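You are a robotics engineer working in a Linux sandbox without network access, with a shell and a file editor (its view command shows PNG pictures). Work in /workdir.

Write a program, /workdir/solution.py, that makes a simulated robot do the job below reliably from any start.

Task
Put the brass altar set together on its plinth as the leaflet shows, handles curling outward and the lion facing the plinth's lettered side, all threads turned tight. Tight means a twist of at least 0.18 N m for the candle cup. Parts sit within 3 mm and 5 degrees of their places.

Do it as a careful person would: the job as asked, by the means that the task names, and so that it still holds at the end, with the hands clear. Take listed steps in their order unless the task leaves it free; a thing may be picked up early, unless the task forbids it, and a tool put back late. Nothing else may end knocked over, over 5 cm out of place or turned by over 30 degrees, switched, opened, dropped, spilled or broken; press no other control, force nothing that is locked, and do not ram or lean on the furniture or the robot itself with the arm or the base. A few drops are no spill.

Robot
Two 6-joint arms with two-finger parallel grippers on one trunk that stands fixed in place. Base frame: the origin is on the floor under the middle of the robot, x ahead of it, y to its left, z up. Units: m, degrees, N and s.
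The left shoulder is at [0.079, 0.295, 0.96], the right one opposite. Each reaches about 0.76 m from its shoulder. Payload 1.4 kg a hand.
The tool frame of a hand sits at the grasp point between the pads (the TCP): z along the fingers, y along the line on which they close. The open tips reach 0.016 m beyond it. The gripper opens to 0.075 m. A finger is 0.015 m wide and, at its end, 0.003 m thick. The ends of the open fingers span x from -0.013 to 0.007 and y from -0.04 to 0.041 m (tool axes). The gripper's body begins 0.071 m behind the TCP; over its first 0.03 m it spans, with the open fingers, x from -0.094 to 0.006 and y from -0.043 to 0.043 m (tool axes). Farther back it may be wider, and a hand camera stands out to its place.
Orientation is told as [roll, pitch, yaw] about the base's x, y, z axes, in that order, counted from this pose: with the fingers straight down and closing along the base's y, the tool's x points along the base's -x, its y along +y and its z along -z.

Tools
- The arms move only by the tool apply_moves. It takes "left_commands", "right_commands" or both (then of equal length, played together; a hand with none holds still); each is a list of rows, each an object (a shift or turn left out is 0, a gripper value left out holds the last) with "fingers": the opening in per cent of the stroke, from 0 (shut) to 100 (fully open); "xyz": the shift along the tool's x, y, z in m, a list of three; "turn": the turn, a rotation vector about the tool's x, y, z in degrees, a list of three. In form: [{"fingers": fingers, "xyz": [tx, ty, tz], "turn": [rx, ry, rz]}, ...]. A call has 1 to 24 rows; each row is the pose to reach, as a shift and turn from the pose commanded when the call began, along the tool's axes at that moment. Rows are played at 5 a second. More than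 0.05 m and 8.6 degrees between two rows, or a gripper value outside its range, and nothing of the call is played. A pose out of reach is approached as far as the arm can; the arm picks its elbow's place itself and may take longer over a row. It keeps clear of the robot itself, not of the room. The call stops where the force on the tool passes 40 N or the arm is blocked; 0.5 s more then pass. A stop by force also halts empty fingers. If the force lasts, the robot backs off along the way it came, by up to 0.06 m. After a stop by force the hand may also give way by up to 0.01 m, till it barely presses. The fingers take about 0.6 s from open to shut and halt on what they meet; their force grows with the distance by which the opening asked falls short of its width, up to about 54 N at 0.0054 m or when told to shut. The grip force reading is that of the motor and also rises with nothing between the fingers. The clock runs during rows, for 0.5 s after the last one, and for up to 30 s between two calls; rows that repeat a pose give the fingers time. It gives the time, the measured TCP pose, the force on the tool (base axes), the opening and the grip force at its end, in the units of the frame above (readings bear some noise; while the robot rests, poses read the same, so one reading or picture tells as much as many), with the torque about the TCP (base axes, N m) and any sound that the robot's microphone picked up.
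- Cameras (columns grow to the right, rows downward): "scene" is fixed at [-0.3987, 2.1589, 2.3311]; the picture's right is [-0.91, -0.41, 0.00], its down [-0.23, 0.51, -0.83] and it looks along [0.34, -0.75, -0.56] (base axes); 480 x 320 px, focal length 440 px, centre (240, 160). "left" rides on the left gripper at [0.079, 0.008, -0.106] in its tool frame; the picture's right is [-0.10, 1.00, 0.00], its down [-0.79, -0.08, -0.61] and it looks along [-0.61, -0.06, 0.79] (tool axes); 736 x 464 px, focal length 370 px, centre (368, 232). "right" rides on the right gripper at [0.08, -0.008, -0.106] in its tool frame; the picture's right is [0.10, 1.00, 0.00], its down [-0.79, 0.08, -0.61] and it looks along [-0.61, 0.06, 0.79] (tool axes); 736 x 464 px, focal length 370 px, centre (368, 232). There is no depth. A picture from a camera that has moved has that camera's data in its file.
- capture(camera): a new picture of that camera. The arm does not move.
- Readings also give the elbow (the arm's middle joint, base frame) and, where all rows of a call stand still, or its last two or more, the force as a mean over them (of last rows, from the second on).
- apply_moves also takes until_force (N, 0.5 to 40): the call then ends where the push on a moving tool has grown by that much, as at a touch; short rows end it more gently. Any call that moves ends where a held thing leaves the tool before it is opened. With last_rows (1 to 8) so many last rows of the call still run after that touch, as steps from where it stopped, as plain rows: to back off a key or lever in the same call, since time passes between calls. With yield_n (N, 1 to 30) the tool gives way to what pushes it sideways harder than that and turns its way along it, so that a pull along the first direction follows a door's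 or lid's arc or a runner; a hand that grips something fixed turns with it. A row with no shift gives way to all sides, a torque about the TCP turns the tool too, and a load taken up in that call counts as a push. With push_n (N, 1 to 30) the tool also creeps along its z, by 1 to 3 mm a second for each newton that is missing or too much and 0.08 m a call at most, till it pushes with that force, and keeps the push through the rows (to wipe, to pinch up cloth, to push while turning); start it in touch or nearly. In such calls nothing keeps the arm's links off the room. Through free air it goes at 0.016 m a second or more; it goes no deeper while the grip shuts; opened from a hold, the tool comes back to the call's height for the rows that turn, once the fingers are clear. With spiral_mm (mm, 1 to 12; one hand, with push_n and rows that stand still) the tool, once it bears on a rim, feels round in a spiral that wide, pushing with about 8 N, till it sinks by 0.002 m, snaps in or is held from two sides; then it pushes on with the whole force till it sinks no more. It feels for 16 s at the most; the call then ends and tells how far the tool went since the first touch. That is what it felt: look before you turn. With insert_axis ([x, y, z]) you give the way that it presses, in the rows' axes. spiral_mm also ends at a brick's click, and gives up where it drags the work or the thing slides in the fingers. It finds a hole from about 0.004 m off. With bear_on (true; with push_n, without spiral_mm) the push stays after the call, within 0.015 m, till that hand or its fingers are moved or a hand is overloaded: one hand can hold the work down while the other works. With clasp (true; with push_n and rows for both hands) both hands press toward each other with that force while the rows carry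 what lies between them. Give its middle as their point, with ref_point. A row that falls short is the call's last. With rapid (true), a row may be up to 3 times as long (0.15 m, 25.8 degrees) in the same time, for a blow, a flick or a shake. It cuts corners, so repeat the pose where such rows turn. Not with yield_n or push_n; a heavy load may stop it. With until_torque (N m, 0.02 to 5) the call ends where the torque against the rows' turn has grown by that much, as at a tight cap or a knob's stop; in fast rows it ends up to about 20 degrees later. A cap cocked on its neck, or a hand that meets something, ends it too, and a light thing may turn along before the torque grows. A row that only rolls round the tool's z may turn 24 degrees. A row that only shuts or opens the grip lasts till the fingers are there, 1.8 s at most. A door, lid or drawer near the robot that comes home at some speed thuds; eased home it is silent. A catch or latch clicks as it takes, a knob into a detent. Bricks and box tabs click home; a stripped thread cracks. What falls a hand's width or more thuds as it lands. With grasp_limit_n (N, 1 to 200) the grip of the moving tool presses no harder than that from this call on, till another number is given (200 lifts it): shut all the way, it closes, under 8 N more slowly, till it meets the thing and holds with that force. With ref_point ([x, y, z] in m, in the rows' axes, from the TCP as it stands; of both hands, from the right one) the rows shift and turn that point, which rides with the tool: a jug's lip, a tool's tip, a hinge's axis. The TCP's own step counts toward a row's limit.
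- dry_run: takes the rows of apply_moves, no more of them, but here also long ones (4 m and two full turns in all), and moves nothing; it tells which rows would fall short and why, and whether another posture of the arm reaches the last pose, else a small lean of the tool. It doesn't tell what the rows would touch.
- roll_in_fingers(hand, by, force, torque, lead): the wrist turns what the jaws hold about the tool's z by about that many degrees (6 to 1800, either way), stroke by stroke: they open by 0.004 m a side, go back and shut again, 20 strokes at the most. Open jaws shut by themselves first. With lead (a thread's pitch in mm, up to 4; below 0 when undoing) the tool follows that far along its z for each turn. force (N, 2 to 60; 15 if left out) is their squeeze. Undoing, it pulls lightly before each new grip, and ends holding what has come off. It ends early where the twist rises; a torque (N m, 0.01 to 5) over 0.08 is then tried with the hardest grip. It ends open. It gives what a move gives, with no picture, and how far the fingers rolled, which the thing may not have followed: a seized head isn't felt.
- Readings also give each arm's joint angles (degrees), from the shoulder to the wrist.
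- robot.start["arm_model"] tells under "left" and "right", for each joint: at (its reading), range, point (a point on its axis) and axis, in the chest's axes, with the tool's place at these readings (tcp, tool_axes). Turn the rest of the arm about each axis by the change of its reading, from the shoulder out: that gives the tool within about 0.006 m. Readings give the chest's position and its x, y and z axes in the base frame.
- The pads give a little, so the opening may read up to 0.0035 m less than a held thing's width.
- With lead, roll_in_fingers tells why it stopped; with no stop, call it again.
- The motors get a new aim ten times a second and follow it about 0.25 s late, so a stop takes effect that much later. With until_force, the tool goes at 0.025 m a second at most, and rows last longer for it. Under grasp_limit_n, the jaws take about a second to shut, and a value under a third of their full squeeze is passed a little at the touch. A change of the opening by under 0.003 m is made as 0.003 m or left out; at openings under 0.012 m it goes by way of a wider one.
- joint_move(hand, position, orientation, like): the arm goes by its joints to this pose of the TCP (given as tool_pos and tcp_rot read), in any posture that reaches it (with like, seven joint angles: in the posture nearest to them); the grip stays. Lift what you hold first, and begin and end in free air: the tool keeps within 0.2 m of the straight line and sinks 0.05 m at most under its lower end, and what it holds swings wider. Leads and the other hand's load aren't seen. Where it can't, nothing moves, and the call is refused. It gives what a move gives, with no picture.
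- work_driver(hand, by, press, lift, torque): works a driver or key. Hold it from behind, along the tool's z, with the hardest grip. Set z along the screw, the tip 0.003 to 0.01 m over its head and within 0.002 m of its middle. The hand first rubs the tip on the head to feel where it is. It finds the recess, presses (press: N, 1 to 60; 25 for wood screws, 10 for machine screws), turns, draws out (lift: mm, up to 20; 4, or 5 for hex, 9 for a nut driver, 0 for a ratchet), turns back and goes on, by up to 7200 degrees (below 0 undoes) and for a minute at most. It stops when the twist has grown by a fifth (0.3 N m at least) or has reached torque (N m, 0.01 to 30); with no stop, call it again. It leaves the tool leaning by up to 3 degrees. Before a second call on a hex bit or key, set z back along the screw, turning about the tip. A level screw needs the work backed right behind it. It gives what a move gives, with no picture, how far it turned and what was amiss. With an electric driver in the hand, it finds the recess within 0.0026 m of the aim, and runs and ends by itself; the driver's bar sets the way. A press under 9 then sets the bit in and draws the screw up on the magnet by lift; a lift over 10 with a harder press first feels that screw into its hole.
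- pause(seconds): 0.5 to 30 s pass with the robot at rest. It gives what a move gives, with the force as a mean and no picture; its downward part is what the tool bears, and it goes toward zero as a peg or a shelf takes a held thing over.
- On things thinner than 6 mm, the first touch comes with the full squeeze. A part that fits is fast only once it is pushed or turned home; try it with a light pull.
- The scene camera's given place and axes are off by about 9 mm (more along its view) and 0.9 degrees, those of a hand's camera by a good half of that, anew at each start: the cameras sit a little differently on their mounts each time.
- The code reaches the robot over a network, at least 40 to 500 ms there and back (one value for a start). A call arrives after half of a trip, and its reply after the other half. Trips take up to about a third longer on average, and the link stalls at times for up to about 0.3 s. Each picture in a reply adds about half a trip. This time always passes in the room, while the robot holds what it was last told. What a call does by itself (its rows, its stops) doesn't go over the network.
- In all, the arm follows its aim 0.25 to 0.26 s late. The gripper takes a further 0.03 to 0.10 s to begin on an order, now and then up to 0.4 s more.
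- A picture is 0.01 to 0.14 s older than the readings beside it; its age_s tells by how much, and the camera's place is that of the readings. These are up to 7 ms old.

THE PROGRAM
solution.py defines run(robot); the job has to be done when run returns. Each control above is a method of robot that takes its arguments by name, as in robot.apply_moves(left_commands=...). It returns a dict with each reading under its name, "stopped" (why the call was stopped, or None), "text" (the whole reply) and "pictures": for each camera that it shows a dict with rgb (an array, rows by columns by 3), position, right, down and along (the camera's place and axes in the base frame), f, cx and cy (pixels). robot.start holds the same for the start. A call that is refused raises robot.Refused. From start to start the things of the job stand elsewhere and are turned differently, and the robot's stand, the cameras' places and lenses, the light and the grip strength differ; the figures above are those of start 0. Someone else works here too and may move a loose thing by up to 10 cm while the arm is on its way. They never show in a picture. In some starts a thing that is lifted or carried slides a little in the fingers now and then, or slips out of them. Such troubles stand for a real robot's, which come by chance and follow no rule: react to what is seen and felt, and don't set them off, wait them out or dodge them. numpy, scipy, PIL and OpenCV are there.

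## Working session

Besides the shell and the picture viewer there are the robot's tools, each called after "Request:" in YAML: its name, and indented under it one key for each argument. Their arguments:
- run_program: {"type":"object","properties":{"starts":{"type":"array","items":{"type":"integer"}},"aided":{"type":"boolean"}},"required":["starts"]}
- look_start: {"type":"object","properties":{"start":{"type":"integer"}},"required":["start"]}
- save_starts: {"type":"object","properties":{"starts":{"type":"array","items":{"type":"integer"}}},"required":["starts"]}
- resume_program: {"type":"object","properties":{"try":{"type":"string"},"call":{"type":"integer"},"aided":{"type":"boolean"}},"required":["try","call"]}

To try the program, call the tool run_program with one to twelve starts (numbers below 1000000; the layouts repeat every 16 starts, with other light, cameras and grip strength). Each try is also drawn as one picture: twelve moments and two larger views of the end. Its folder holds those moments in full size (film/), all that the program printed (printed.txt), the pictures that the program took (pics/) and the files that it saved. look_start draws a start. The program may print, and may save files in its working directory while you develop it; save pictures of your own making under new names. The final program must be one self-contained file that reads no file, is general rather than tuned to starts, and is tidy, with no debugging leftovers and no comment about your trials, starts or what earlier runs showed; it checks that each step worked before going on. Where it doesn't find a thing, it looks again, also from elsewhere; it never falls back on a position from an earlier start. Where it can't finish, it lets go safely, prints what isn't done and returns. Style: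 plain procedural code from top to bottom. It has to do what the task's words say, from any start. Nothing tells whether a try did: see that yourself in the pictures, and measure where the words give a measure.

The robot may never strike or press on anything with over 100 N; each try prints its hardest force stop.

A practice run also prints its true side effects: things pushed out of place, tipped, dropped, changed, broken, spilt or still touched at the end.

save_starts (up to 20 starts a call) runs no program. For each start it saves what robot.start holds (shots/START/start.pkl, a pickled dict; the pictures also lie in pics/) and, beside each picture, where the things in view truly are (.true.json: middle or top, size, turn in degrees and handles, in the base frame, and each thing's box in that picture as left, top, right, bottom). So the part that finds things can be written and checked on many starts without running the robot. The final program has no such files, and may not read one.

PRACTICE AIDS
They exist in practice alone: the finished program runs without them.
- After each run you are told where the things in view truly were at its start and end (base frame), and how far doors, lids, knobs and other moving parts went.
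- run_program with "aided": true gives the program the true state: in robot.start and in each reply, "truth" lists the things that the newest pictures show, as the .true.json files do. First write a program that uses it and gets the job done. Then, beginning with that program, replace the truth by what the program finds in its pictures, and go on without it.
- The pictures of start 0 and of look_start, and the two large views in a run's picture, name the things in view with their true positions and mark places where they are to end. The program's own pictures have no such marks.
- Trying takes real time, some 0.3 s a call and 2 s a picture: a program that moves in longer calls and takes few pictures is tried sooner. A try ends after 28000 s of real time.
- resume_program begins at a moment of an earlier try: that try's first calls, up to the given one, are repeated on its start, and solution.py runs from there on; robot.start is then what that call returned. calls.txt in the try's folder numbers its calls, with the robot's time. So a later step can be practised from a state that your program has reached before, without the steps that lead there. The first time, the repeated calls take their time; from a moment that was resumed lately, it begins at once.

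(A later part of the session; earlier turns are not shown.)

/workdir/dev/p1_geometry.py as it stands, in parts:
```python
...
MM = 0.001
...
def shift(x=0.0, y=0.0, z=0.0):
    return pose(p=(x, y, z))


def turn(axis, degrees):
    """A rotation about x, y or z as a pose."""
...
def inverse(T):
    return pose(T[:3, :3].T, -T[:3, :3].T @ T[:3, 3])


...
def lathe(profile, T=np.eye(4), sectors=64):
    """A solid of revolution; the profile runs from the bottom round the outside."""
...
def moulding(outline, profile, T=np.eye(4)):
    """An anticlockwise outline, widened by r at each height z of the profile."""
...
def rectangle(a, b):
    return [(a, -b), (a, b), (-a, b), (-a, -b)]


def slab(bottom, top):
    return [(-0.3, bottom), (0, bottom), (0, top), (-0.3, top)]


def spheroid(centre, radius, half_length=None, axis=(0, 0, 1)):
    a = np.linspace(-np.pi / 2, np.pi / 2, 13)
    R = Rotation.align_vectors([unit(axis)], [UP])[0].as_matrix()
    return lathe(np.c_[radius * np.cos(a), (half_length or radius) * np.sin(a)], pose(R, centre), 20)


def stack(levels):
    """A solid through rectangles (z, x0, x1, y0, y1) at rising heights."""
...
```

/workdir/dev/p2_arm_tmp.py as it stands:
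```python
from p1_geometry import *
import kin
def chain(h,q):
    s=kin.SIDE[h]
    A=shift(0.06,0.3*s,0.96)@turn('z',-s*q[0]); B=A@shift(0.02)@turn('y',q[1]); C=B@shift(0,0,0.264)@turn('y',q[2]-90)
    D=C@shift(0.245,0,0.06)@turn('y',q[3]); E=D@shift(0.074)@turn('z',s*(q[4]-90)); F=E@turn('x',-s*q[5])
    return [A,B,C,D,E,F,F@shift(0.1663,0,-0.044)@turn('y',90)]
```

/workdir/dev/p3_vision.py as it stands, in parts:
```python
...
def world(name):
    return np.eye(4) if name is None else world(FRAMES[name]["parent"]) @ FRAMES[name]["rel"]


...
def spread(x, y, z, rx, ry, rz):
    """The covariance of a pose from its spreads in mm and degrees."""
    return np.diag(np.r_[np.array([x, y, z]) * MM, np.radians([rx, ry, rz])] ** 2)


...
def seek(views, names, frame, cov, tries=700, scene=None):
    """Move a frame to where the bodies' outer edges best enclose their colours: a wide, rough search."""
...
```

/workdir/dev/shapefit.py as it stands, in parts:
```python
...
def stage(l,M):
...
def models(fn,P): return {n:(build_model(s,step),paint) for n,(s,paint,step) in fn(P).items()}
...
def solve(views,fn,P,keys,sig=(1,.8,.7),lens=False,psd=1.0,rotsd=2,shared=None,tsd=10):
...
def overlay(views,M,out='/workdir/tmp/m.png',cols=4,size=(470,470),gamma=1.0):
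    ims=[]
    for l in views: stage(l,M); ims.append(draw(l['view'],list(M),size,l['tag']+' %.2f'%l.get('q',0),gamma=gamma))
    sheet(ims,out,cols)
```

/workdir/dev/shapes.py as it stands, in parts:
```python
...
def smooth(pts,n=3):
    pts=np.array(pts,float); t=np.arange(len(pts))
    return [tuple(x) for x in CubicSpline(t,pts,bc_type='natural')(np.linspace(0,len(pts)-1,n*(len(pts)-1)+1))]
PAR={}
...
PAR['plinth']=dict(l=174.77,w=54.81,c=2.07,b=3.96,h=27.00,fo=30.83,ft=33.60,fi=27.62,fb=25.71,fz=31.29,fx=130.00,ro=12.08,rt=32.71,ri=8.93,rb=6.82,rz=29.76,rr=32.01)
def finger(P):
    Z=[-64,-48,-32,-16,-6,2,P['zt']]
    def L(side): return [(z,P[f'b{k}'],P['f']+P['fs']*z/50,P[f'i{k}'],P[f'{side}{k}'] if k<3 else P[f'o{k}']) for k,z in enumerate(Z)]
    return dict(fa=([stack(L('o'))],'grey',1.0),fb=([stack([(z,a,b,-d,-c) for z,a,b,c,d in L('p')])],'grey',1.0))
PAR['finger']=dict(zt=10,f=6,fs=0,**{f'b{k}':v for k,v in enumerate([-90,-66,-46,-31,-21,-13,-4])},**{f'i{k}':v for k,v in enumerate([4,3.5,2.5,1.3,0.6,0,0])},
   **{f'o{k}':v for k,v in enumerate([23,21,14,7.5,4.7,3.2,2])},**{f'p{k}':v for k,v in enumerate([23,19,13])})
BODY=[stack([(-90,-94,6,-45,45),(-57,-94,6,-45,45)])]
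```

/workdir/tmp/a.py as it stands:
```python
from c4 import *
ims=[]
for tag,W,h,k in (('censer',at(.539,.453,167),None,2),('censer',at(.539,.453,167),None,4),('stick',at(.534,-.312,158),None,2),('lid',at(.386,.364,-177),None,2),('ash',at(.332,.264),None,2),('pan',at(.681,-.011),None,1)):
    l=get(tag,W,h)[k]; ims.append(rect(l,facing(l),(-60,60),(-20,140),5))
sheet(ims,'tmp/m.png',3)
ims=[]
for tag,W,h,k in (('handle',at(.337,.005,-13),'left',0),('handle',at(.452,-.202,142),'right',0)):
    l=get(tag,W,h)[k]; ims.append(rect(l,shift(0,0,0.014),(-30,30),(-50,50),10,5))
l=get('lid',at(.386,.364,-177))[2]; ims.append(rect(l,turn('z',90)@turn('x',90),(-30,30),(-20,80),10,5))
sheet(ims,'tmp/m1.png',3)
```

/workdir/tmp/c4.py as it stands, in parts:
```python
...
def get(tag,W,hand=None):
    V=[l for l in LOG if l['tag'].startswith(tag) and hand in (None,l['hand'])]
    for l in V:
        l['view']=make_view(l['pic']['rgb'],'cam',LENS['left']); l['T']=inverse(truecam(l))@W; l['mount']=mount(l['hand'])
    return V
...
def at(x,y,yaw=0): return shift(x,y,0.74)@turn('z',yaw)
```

View /workdir/tmp/m.png

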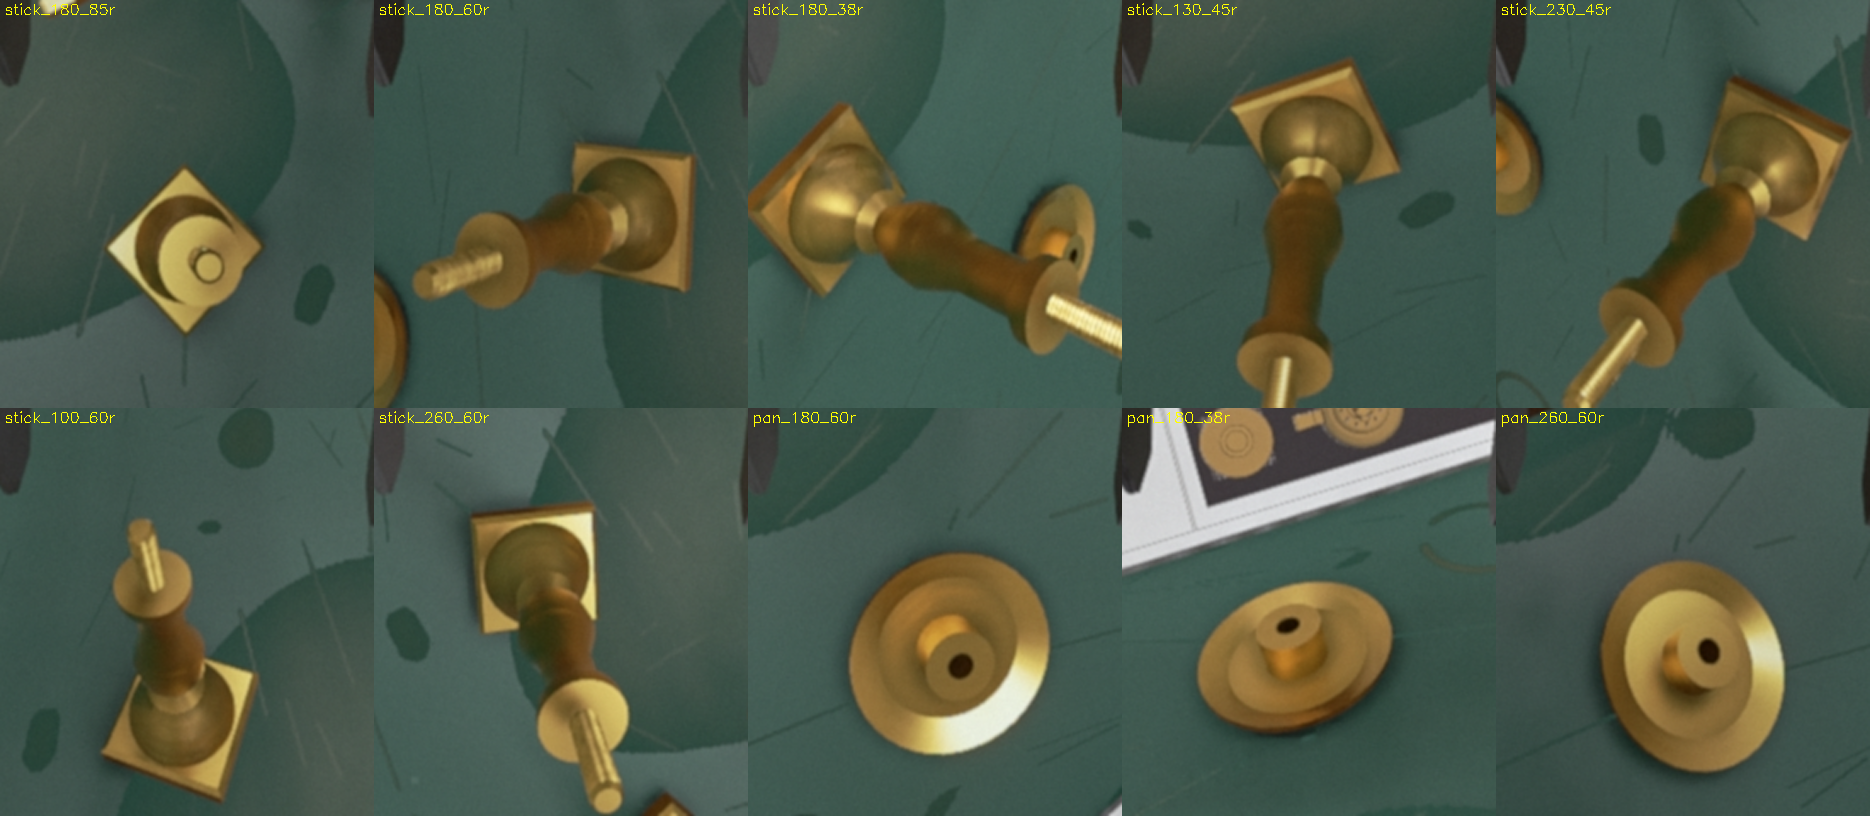

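View /workdir/tmp/m1.png

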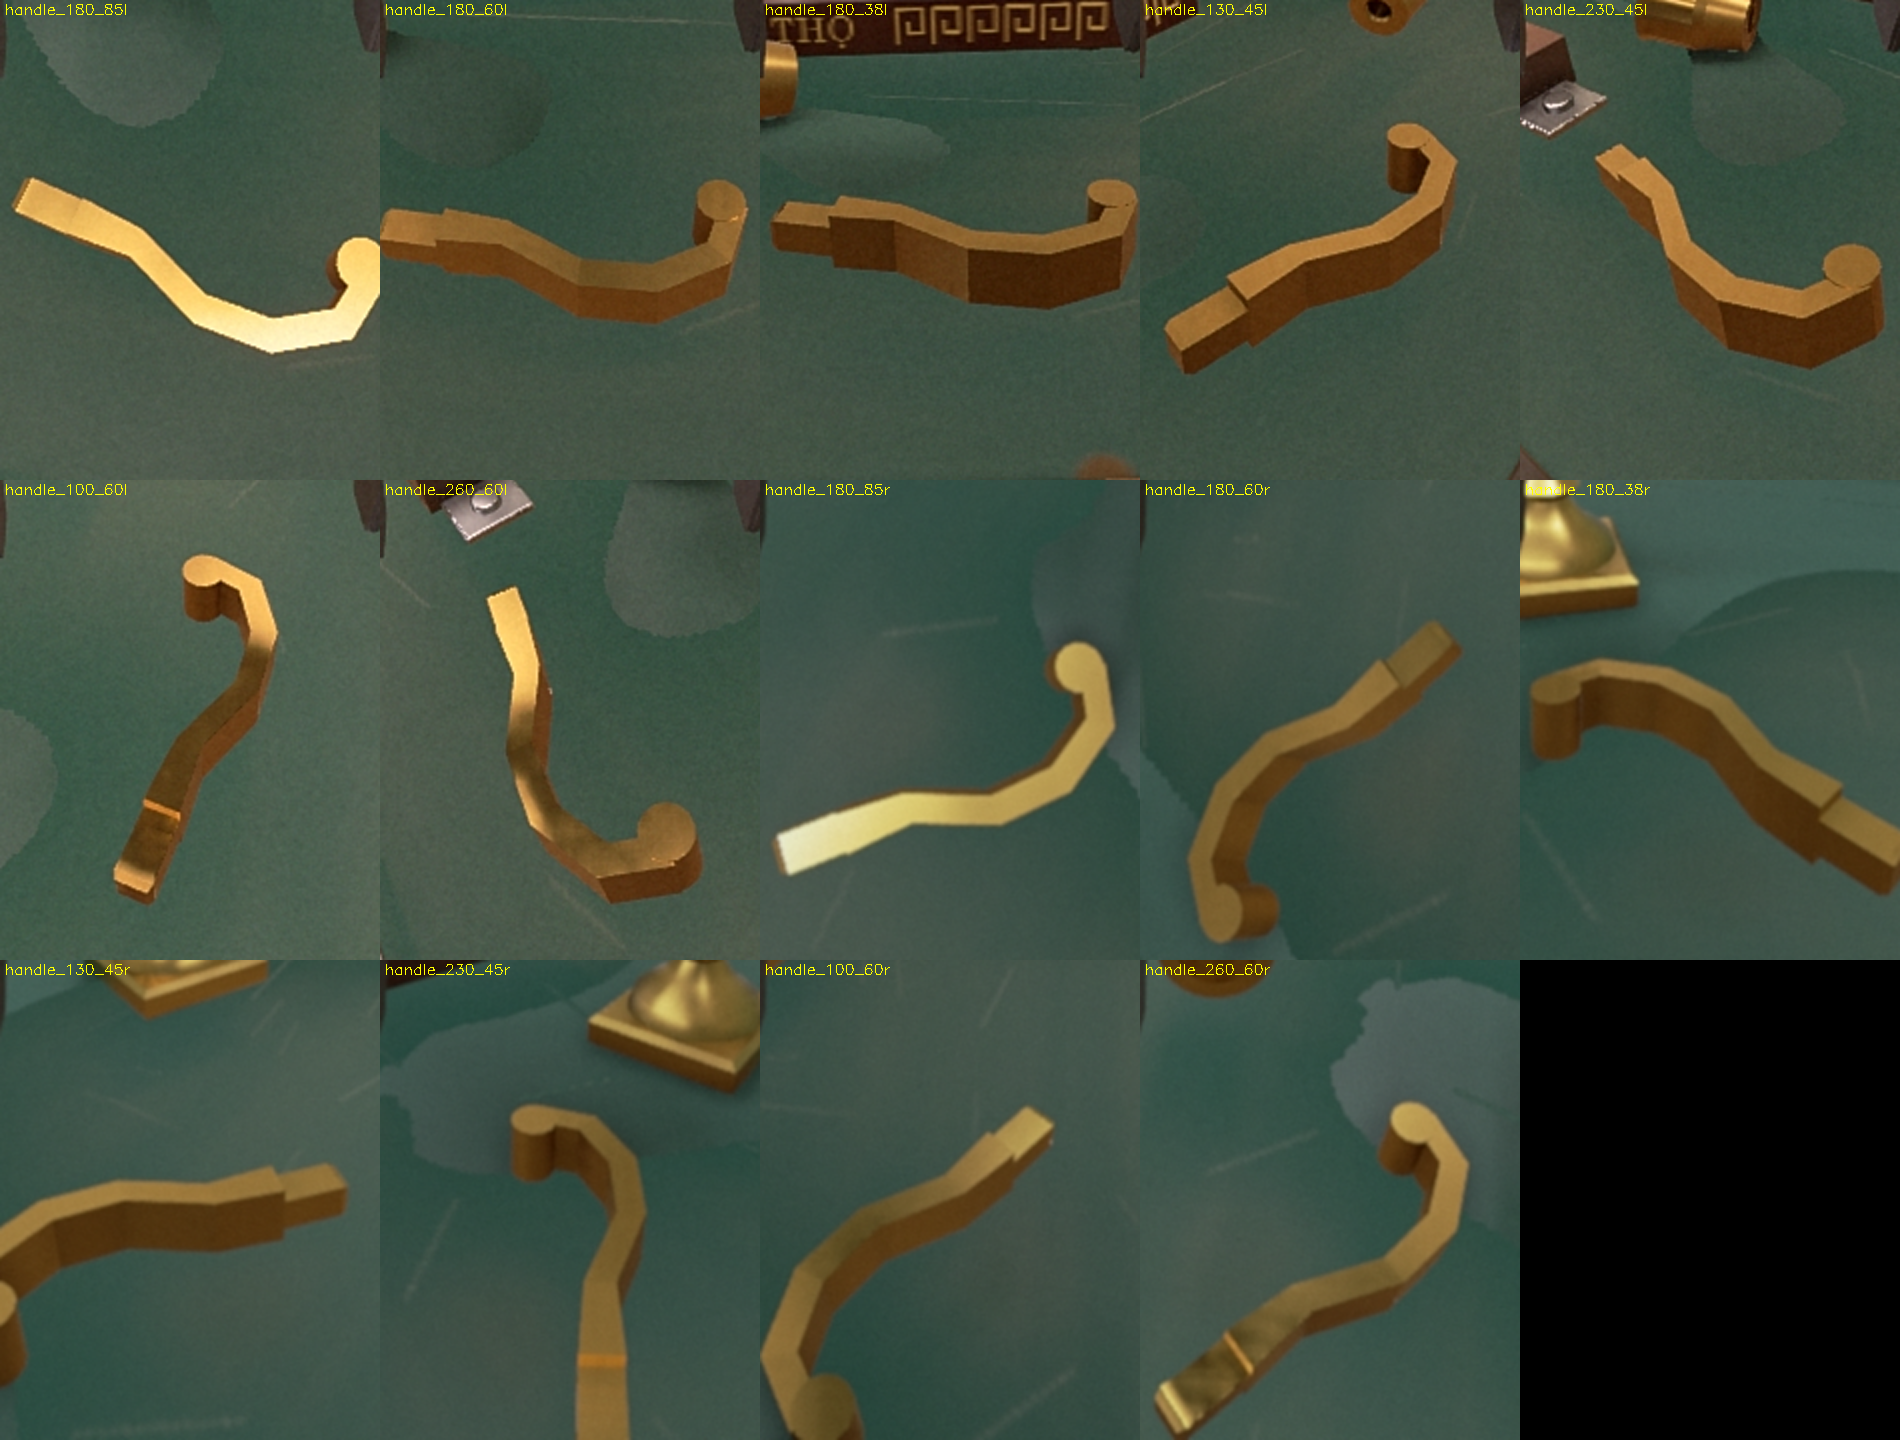

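```bash
cd /workdir && python3 tmp/a.py && echo ok
```

```text
ok
```

View /workdir/tmp/m.png

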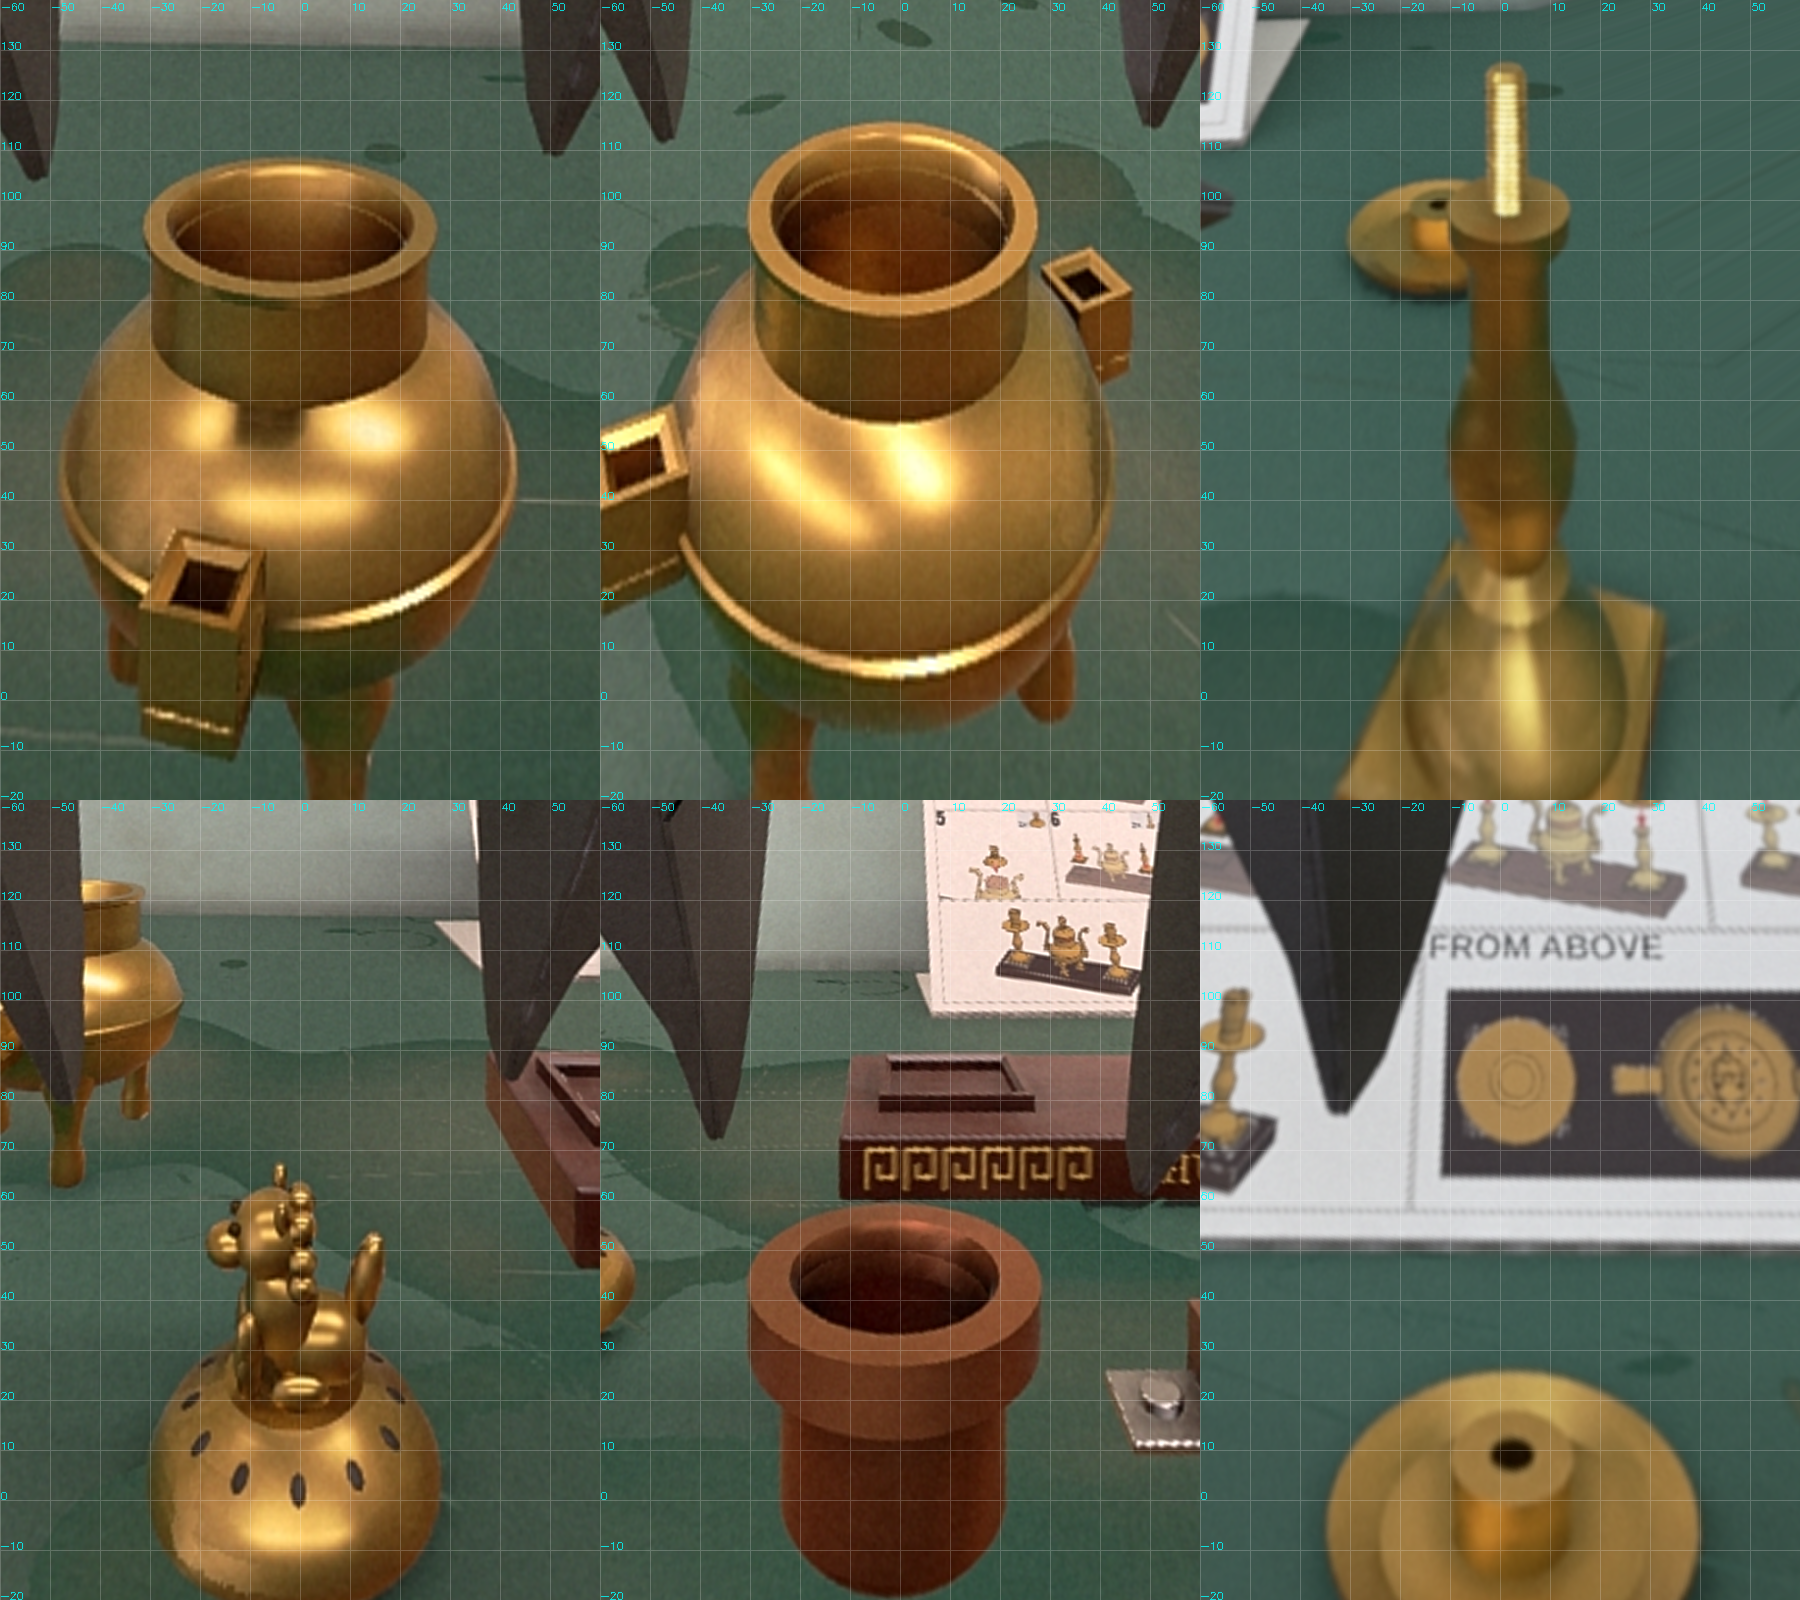

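View /workdir/tmp/m1.png

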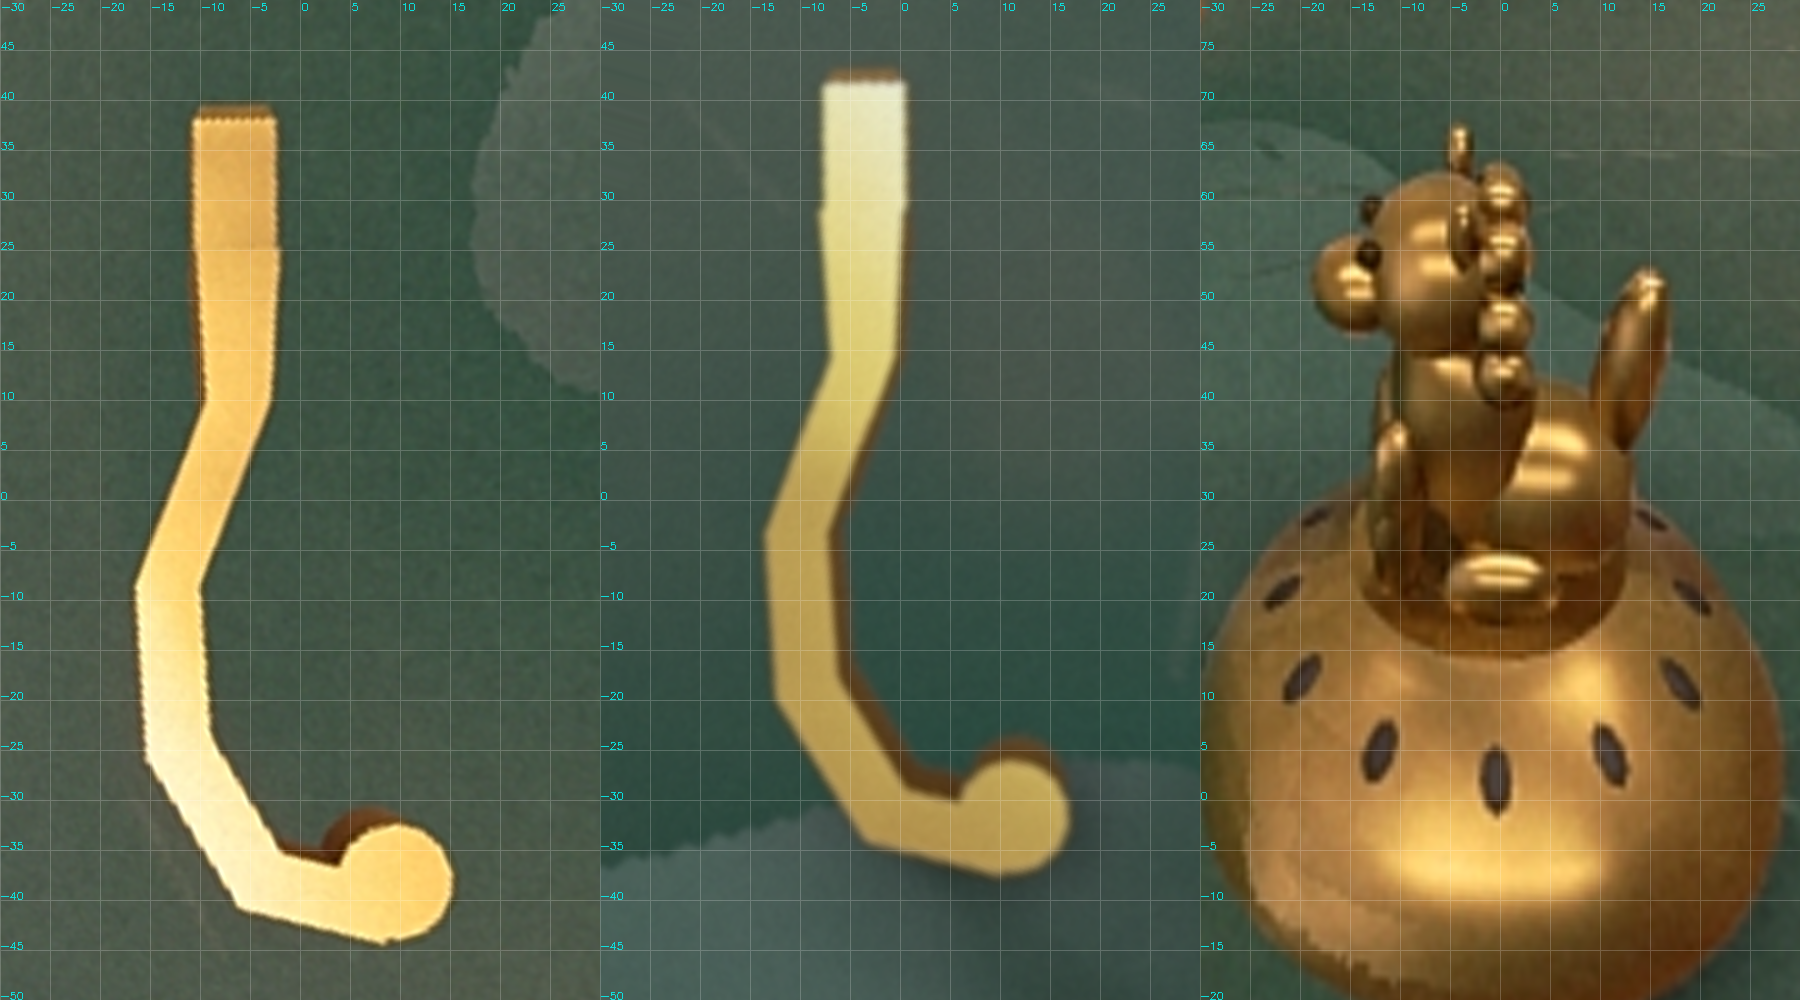

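```bash
cd /workdir && python3 - <<'E'
import re
s=open('dev/shapes.py').read()
i=s.index('def finger')
s=s[:i]+'''def finger(P):
    Z=[-60,-44,-28,-12,-2,6,P['zt']]
    L=[(z,P[f'b{k}'],P['f']+P['fs']*(z-4)/50,P[f'i{k}'],P[f'o{k}']) for k,z in enumerate(Z)]
    return dict(fa=([stack(L)],'grey',1.0),fb=([stack([(z,a,b,-d,-c) for z,a,b,c,d in L])],'grey',1.0))
PAR['finger']=dict(zt=14,f=6,fs=-0.37,**{f'b{k}':v for k,v in enumerate([-90,-66,-48.28,-33.61,-19.30,-13.16,-4.89])},**{f'i{k}':v for k,v in enumerate([4.73,3.78,2.86,1.84,0,0,-0.1])},
   **{f'o{k}':v for k,v in enumerate([26.34,20.15,13.50,7.10,5.45,4.04,2.64])})
def series(P,name,zs): return [(P[f'{name}{k}'],z) for k,z in enumerate(zs)]
def init(name,vs): return {f'{name}{k}':v for k,v in enumerate(vs)}
def censer(P):
    low=series(P,'a',[26,30,36,43]); up=series(P,'b',[56,62,68,73]); zb=P['zb']
    body=[(0,22),(16,22.5)]+smooth(low+[(P['rb'],zb-1.6)],2)+[(P['rb']+P['bd'],zb-0.7),(P['rb']+P['bd'],zb+0.7)]+smooth([(P['rb'],zb+1.6)]+up+[(P['rn'],P['zn'])],2)
    body+=[(P['rn'],P['zl']),(P['rl'],P['zl']+1.5),(P['rl'],97),(P['ri'],97),(P['rj'],P['zj']),(P['rj'],40),(0,40)]
    s=[lathe(body)]
    for k in (-1,1):
        s.append(moulding(rectangle(P['sa'],P['sb']),[(-7,P['s0']),(0,P['s0']),(0,P['s1']),(-P['sw'],P['s1']),(-P['sv'],P['s2']),(-P['sv'],P['s0']+4),(-7,P['s0']+4)],shift(k*P['sx'])))
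    for a in (-90,30,150):
        s.append(lathe([(0,0),(P['f0']-2.5,0)]+smooth(series(P,'f',[2,6,12,18,24,30]),2)+[(0,36)],turn('z',a)@shift(32),24))
    return dict(censer=(s,'brass',0.8))
PAR['censer']=dict(**init('a',[25,32,38,41.5]),**init('b',[41.5,39,35.5,31]),zb=50,rb=42.3,bd=1.2,rn=27,zn=77,zl=93,rl=29,ri=24.5,rj=22.8,zj=91,sa=7.5,sb=7.5,s0=40,s1=60,sw=1.5,sv=3,s2=57,sx=49.5,**init('f',[5.5,6,4.8,5,7,8]))
def ash(P):
    return dict(ash=([lathe([(0,0),(P['r0']-P['c'],0),(P['r0'],P['c']),(P['r0'],P['z1']),(P['r1'],P['z1']),(P['r1'],P['h']),(P['ri'],P['h']),(P['rj'],P['zj']),(P['rj'],3),(0,3)])],'copper',0.7))
PAR['ash']=dict(r0=22,c=1.5,z1=34,r1=29,h=46,ri=20.5,rj=19,zj=42)
def stick(P):
    s=[moulding(rectangle(P['w'],P['w']),[(-5,0),(0,0),(0,P['h0']),(-P['c'],P['h1']),(-5,P['h1'])])]
    prof=[(0,4)]+smooth([(P['d0'],P['h1'])]+[(P['d1'],14),(P['d2'],20),(P['d3'],P['zd'])],2)+[(P['n'],P['zn'])]+smooth(series(P,'b',[42,48,54,60,66,72,80,90]),2)+[(P['r1'],P['z1']),(P['r2'],P['z2']),(P['r2'],P['z3']),(P['rs'],P['z3']),(P['rs'],P['h']-P['cs']),(P['rs']-P['cs'],P['h']),(0,P['h'])]
    return dict(stick=(s+[lathe(prof,sectors=48)],'brass',0.7))
PAR['stick']=dict(w=25,h0=6,c=2,h1=8,d0=21,d1=19,d2=15.5,d3=11,zd=27,n=8,zn=34,**init('b',[10,12,12.3,11.3,9.5,8,7.7,7.7]),r1=8,z1=94,r2=12,z2=99,z3=103,rs=4,h=131,cs=0.8)
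def pan(P):
    return dict(pan=([lathe([(P['rh'],0),(P['r0'],0),(P['r'],P['z0']),(P['r'],P['z1']),(P['r2'],P['z2']),(P['rb'],P['z2']),(P['rb'],P['h']),(P['rh'],P['h']),(P['rh'],0)])],'brass',0.6))
PAR['pan']=dict(rh=4.3,r0=30,r=36,z0=3,z1=5.5,r2=25,z2=3,rb=12,h=16)
def cup(P):
    return dict(cup=([lathe([(P['rh'],10),(P['rh'],0),(P['r0'],0),(P['r1'],P['z1']),(P['r2'],P['z2']),(P['r3'],P['z3']),(P['r4'],P['h']),(P['ri'],P['h']),(P['rj'],15),(P['rh'],15),(P['rh'],10)],sectors=48)],'brass',0.5))
PAR['cup']=dict(rh=4,r0=10,r1=11,z1=6,r2=13,z2=18,r3=14.5,z3=30,r4=15,h=37,ri=12,rj=10)
def handle(P):
    out=[(P[f'ox{k}'],P[f'oz{k}']) for k in range(6)]; inn=[(P[f'ix{k}'],P[f'iz{k}']) for k in range(6)]
    flat=turn('x',90)
    s=[moulding(inn+out[::-1],slab(-P['w'],P['w']),flat),lathe([(0,-P['cw']),(P['cr'],-P['cw']),(P['cr'],P['cw']),(0,P['cw'])],flat@shift(P['cx'],P['cz']),32),
       moulding(rectangle(P['ta'],P['tb']),[(-3,0),(-P['tc'],0),(0,P['td']),(0,16),(-3,16)])]
    return dict(handle=(s,'brass',0.5))
PAR['handle']=dict(**init('ox',[-4.3,-3,-9.7,-8.7,0.3,15]),**init('oz',[14,29,47.5,64.5,79.5,83]),**init('ix',[4.3,3.3,-3.5,-2.5,4.5,16]),**init('iz',[14,29.5,48,62,74,76.5]),w=7,cw=7.5,cr=5.6,cx=15.8,cz=77,ta=4.2,tb=4.2,tc=0.8,td=1.5)
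def lid(P):
    dome=[(0,0),(P['pr']-1.5,0),(P['pr'],1.5),(P['pr'],P['z0']),(P['r'],P['z0'])]+smooth([(P['r'],P['z1']),(P['d0'],15),(P['d1'],19),(P['d2'],22.5),(P['pe'],P['ze'])],2)+[(P['pe'],P['zp']),(0,P['zp'])]
    E=lambda n,k=0,ax=None:spheroid((k*P.get(n+'x',0),P[n+'y'],P[n+'z']),P[n+'r'],P.get(n+'l'),ax or (0,P.get(n+'t',0)/20,1))
    s=[lathe(dome),E('head'),E('muz'),E('chest'),E('rump',0,(0,1,0)),E('tail')]
    for k in (-1,1): s+=[E('ear',k),E('leg',k),E('paw',k,(0,1,0))]
    s+=[spheroid((P['manea']*np.sin(a),P['maney'],P['manez']+P['manea']*np.cos(a)),P['maner']) for a in np.radians(np.arange(-3,4)*P['manes']*4)]
    return dict(lid=(s,'brass',0.6))
PAR['lid']=dict(pr=18.5,z0=8,r=29,z1=10,d0=26.5,d1=22.5,d2=17.5,pe=13,ze=25,zp=27,heady=-5,headz=54,headr=7,muzy=-13,muzz=52,muzr=4,chesty=-4,chestz=41,chestr=7,chestl=9,chestt=0,rumpy=4.5,rumpz=35,rumpr=7.5,rumpl=8.5,
  taily=13.5,tailz=45,tailr=2.8,taill=8,tailt=4,earx=5.5,eary=-3.5,earz=60.5,earr=1.5,earl=2.5,legx=4.5,legy=-10,legz=33,legr=2.3,legl=7,pawx=7.5,pawy=0.5,pawz=29,pawr=2.3,pawl=5,manea=8,maney=0.5,manez=52.5,maner=2.7,manes=10)
def block(P):
    return dict(block=([moulding(rectangle(P['l'],P['w']),slab(0,P['h']))],'wood',1.5))
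PAR['block']=dict(l=40,w=15,h=15)
'''
open('dev/shapes.py','w').write(s)
E
cat > tmp/fs.py <<'E'
from c4 import *
name=sys.argv[1]
lie=lambda x,y,yaw,z,tilt,c:shift(x,y,z)@turn('z',yaw)@turn('x',tilt)@shift(*(-np.array(c)*MM))
V={'censer':lambda:get('censer',at(.539,.453,167)),'stick':lambda:get('stick',at(.534,-.312,158)),'lid':lambda:get('lid',at(.386,.364,-177)),'ash':lambda:get('ash',at(.332,.264)),'pan':lambda:get('pan',at(.681,-.011)),
 'handle':lambda:get('handle',lie(.337,.005,-13,.747,90,(5.9,0,41.5)),'left')+get('handle',lie(.452,-.202,142,.747,90,(5.9,0,41.5)),'right'),
 'cup':lambda:get('candle cup',lie(.412,.075,-68,.755,78,(0,0,18.5)),'left')+get('candle cup',lie(.401,-.113,108,.755,78,(0,0,18.5)),'right')}[name]()
fn,P=getattr(shapes,name),shapes.PAR[name]; M=models(fn,P)
fixed=sys.argv[3].split(',') if len(sys.argv)>3 else []
def loc(l,wide):
    stage(l,M); T0=l.setdefault('T0',l['T'].copy()); c=inverse(T0)
    if wide: seek([l['view']],list(M),'obj',spread(3,3,3,.6,.6,.6))
    _,f=fit([l['view']],list(M),{'obj':spread(3,3,3,.6,.6,.6)},(3,2,1.2,.8),means={'obj':T0})
    l['T']=world('obj'); l['q']=f['cam',name][0]
for l in V: loc(l,True)
for rep in range(int(sys.argv[2])):
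    P,M=solve(V,fn,P,[k for k in P if k not in fixed],sig=(2.5,2,1.5) if rep==0 else (1.5,1,.8),psd=0.7,rotsd=0.15,tsd=2)
    for l in V: loc(l,False)
print([np.round((inverse(l['T0'])@l['T'])[:3,3]*1000,1).tolist() for l in V])
pickle.dump(P,open(f'/workdir/tmp/P_{name}.pkl','wb'))
overlay(V[:8],M,f'/workdir/tmp/m_{name}.png',cols=4,size=(400,400))
E
(python3 tmp/fs.py censer 0; python3 tmp/fs.py cup 0) 2>&1 | tail
```

```text
[[2.1, -4.1, 10.5], [-0.4, -2.9, 1.5], [1.6, -2.6, -0.5], [0.8, -3.5, -0.6], [1.0, -4.3, -0.0], [1.2, -3.7, 1.3], [1.1, -4.3, 0.0]]
[[-7.0, 3.9, -6.9], [-7.4, 5.8, -6.8], [0.7, 3.3, -2.4], [-0.4, 5.1, -8.2], [-2.9, 6.4, -7.2], [-9.6, -4.1, -4.7], [5.5, 1.2, -12.0], [-7.1, 1.6, 1.7], [-4.1, 2.0, 1.5], [7.6, 5.0, 2.3], [-7.3, 7.7, 0.5], [1.3, 3.3, 3.4], [6.8, -3.7, 2.7], [1.7, 0.6, 2.2]]
```

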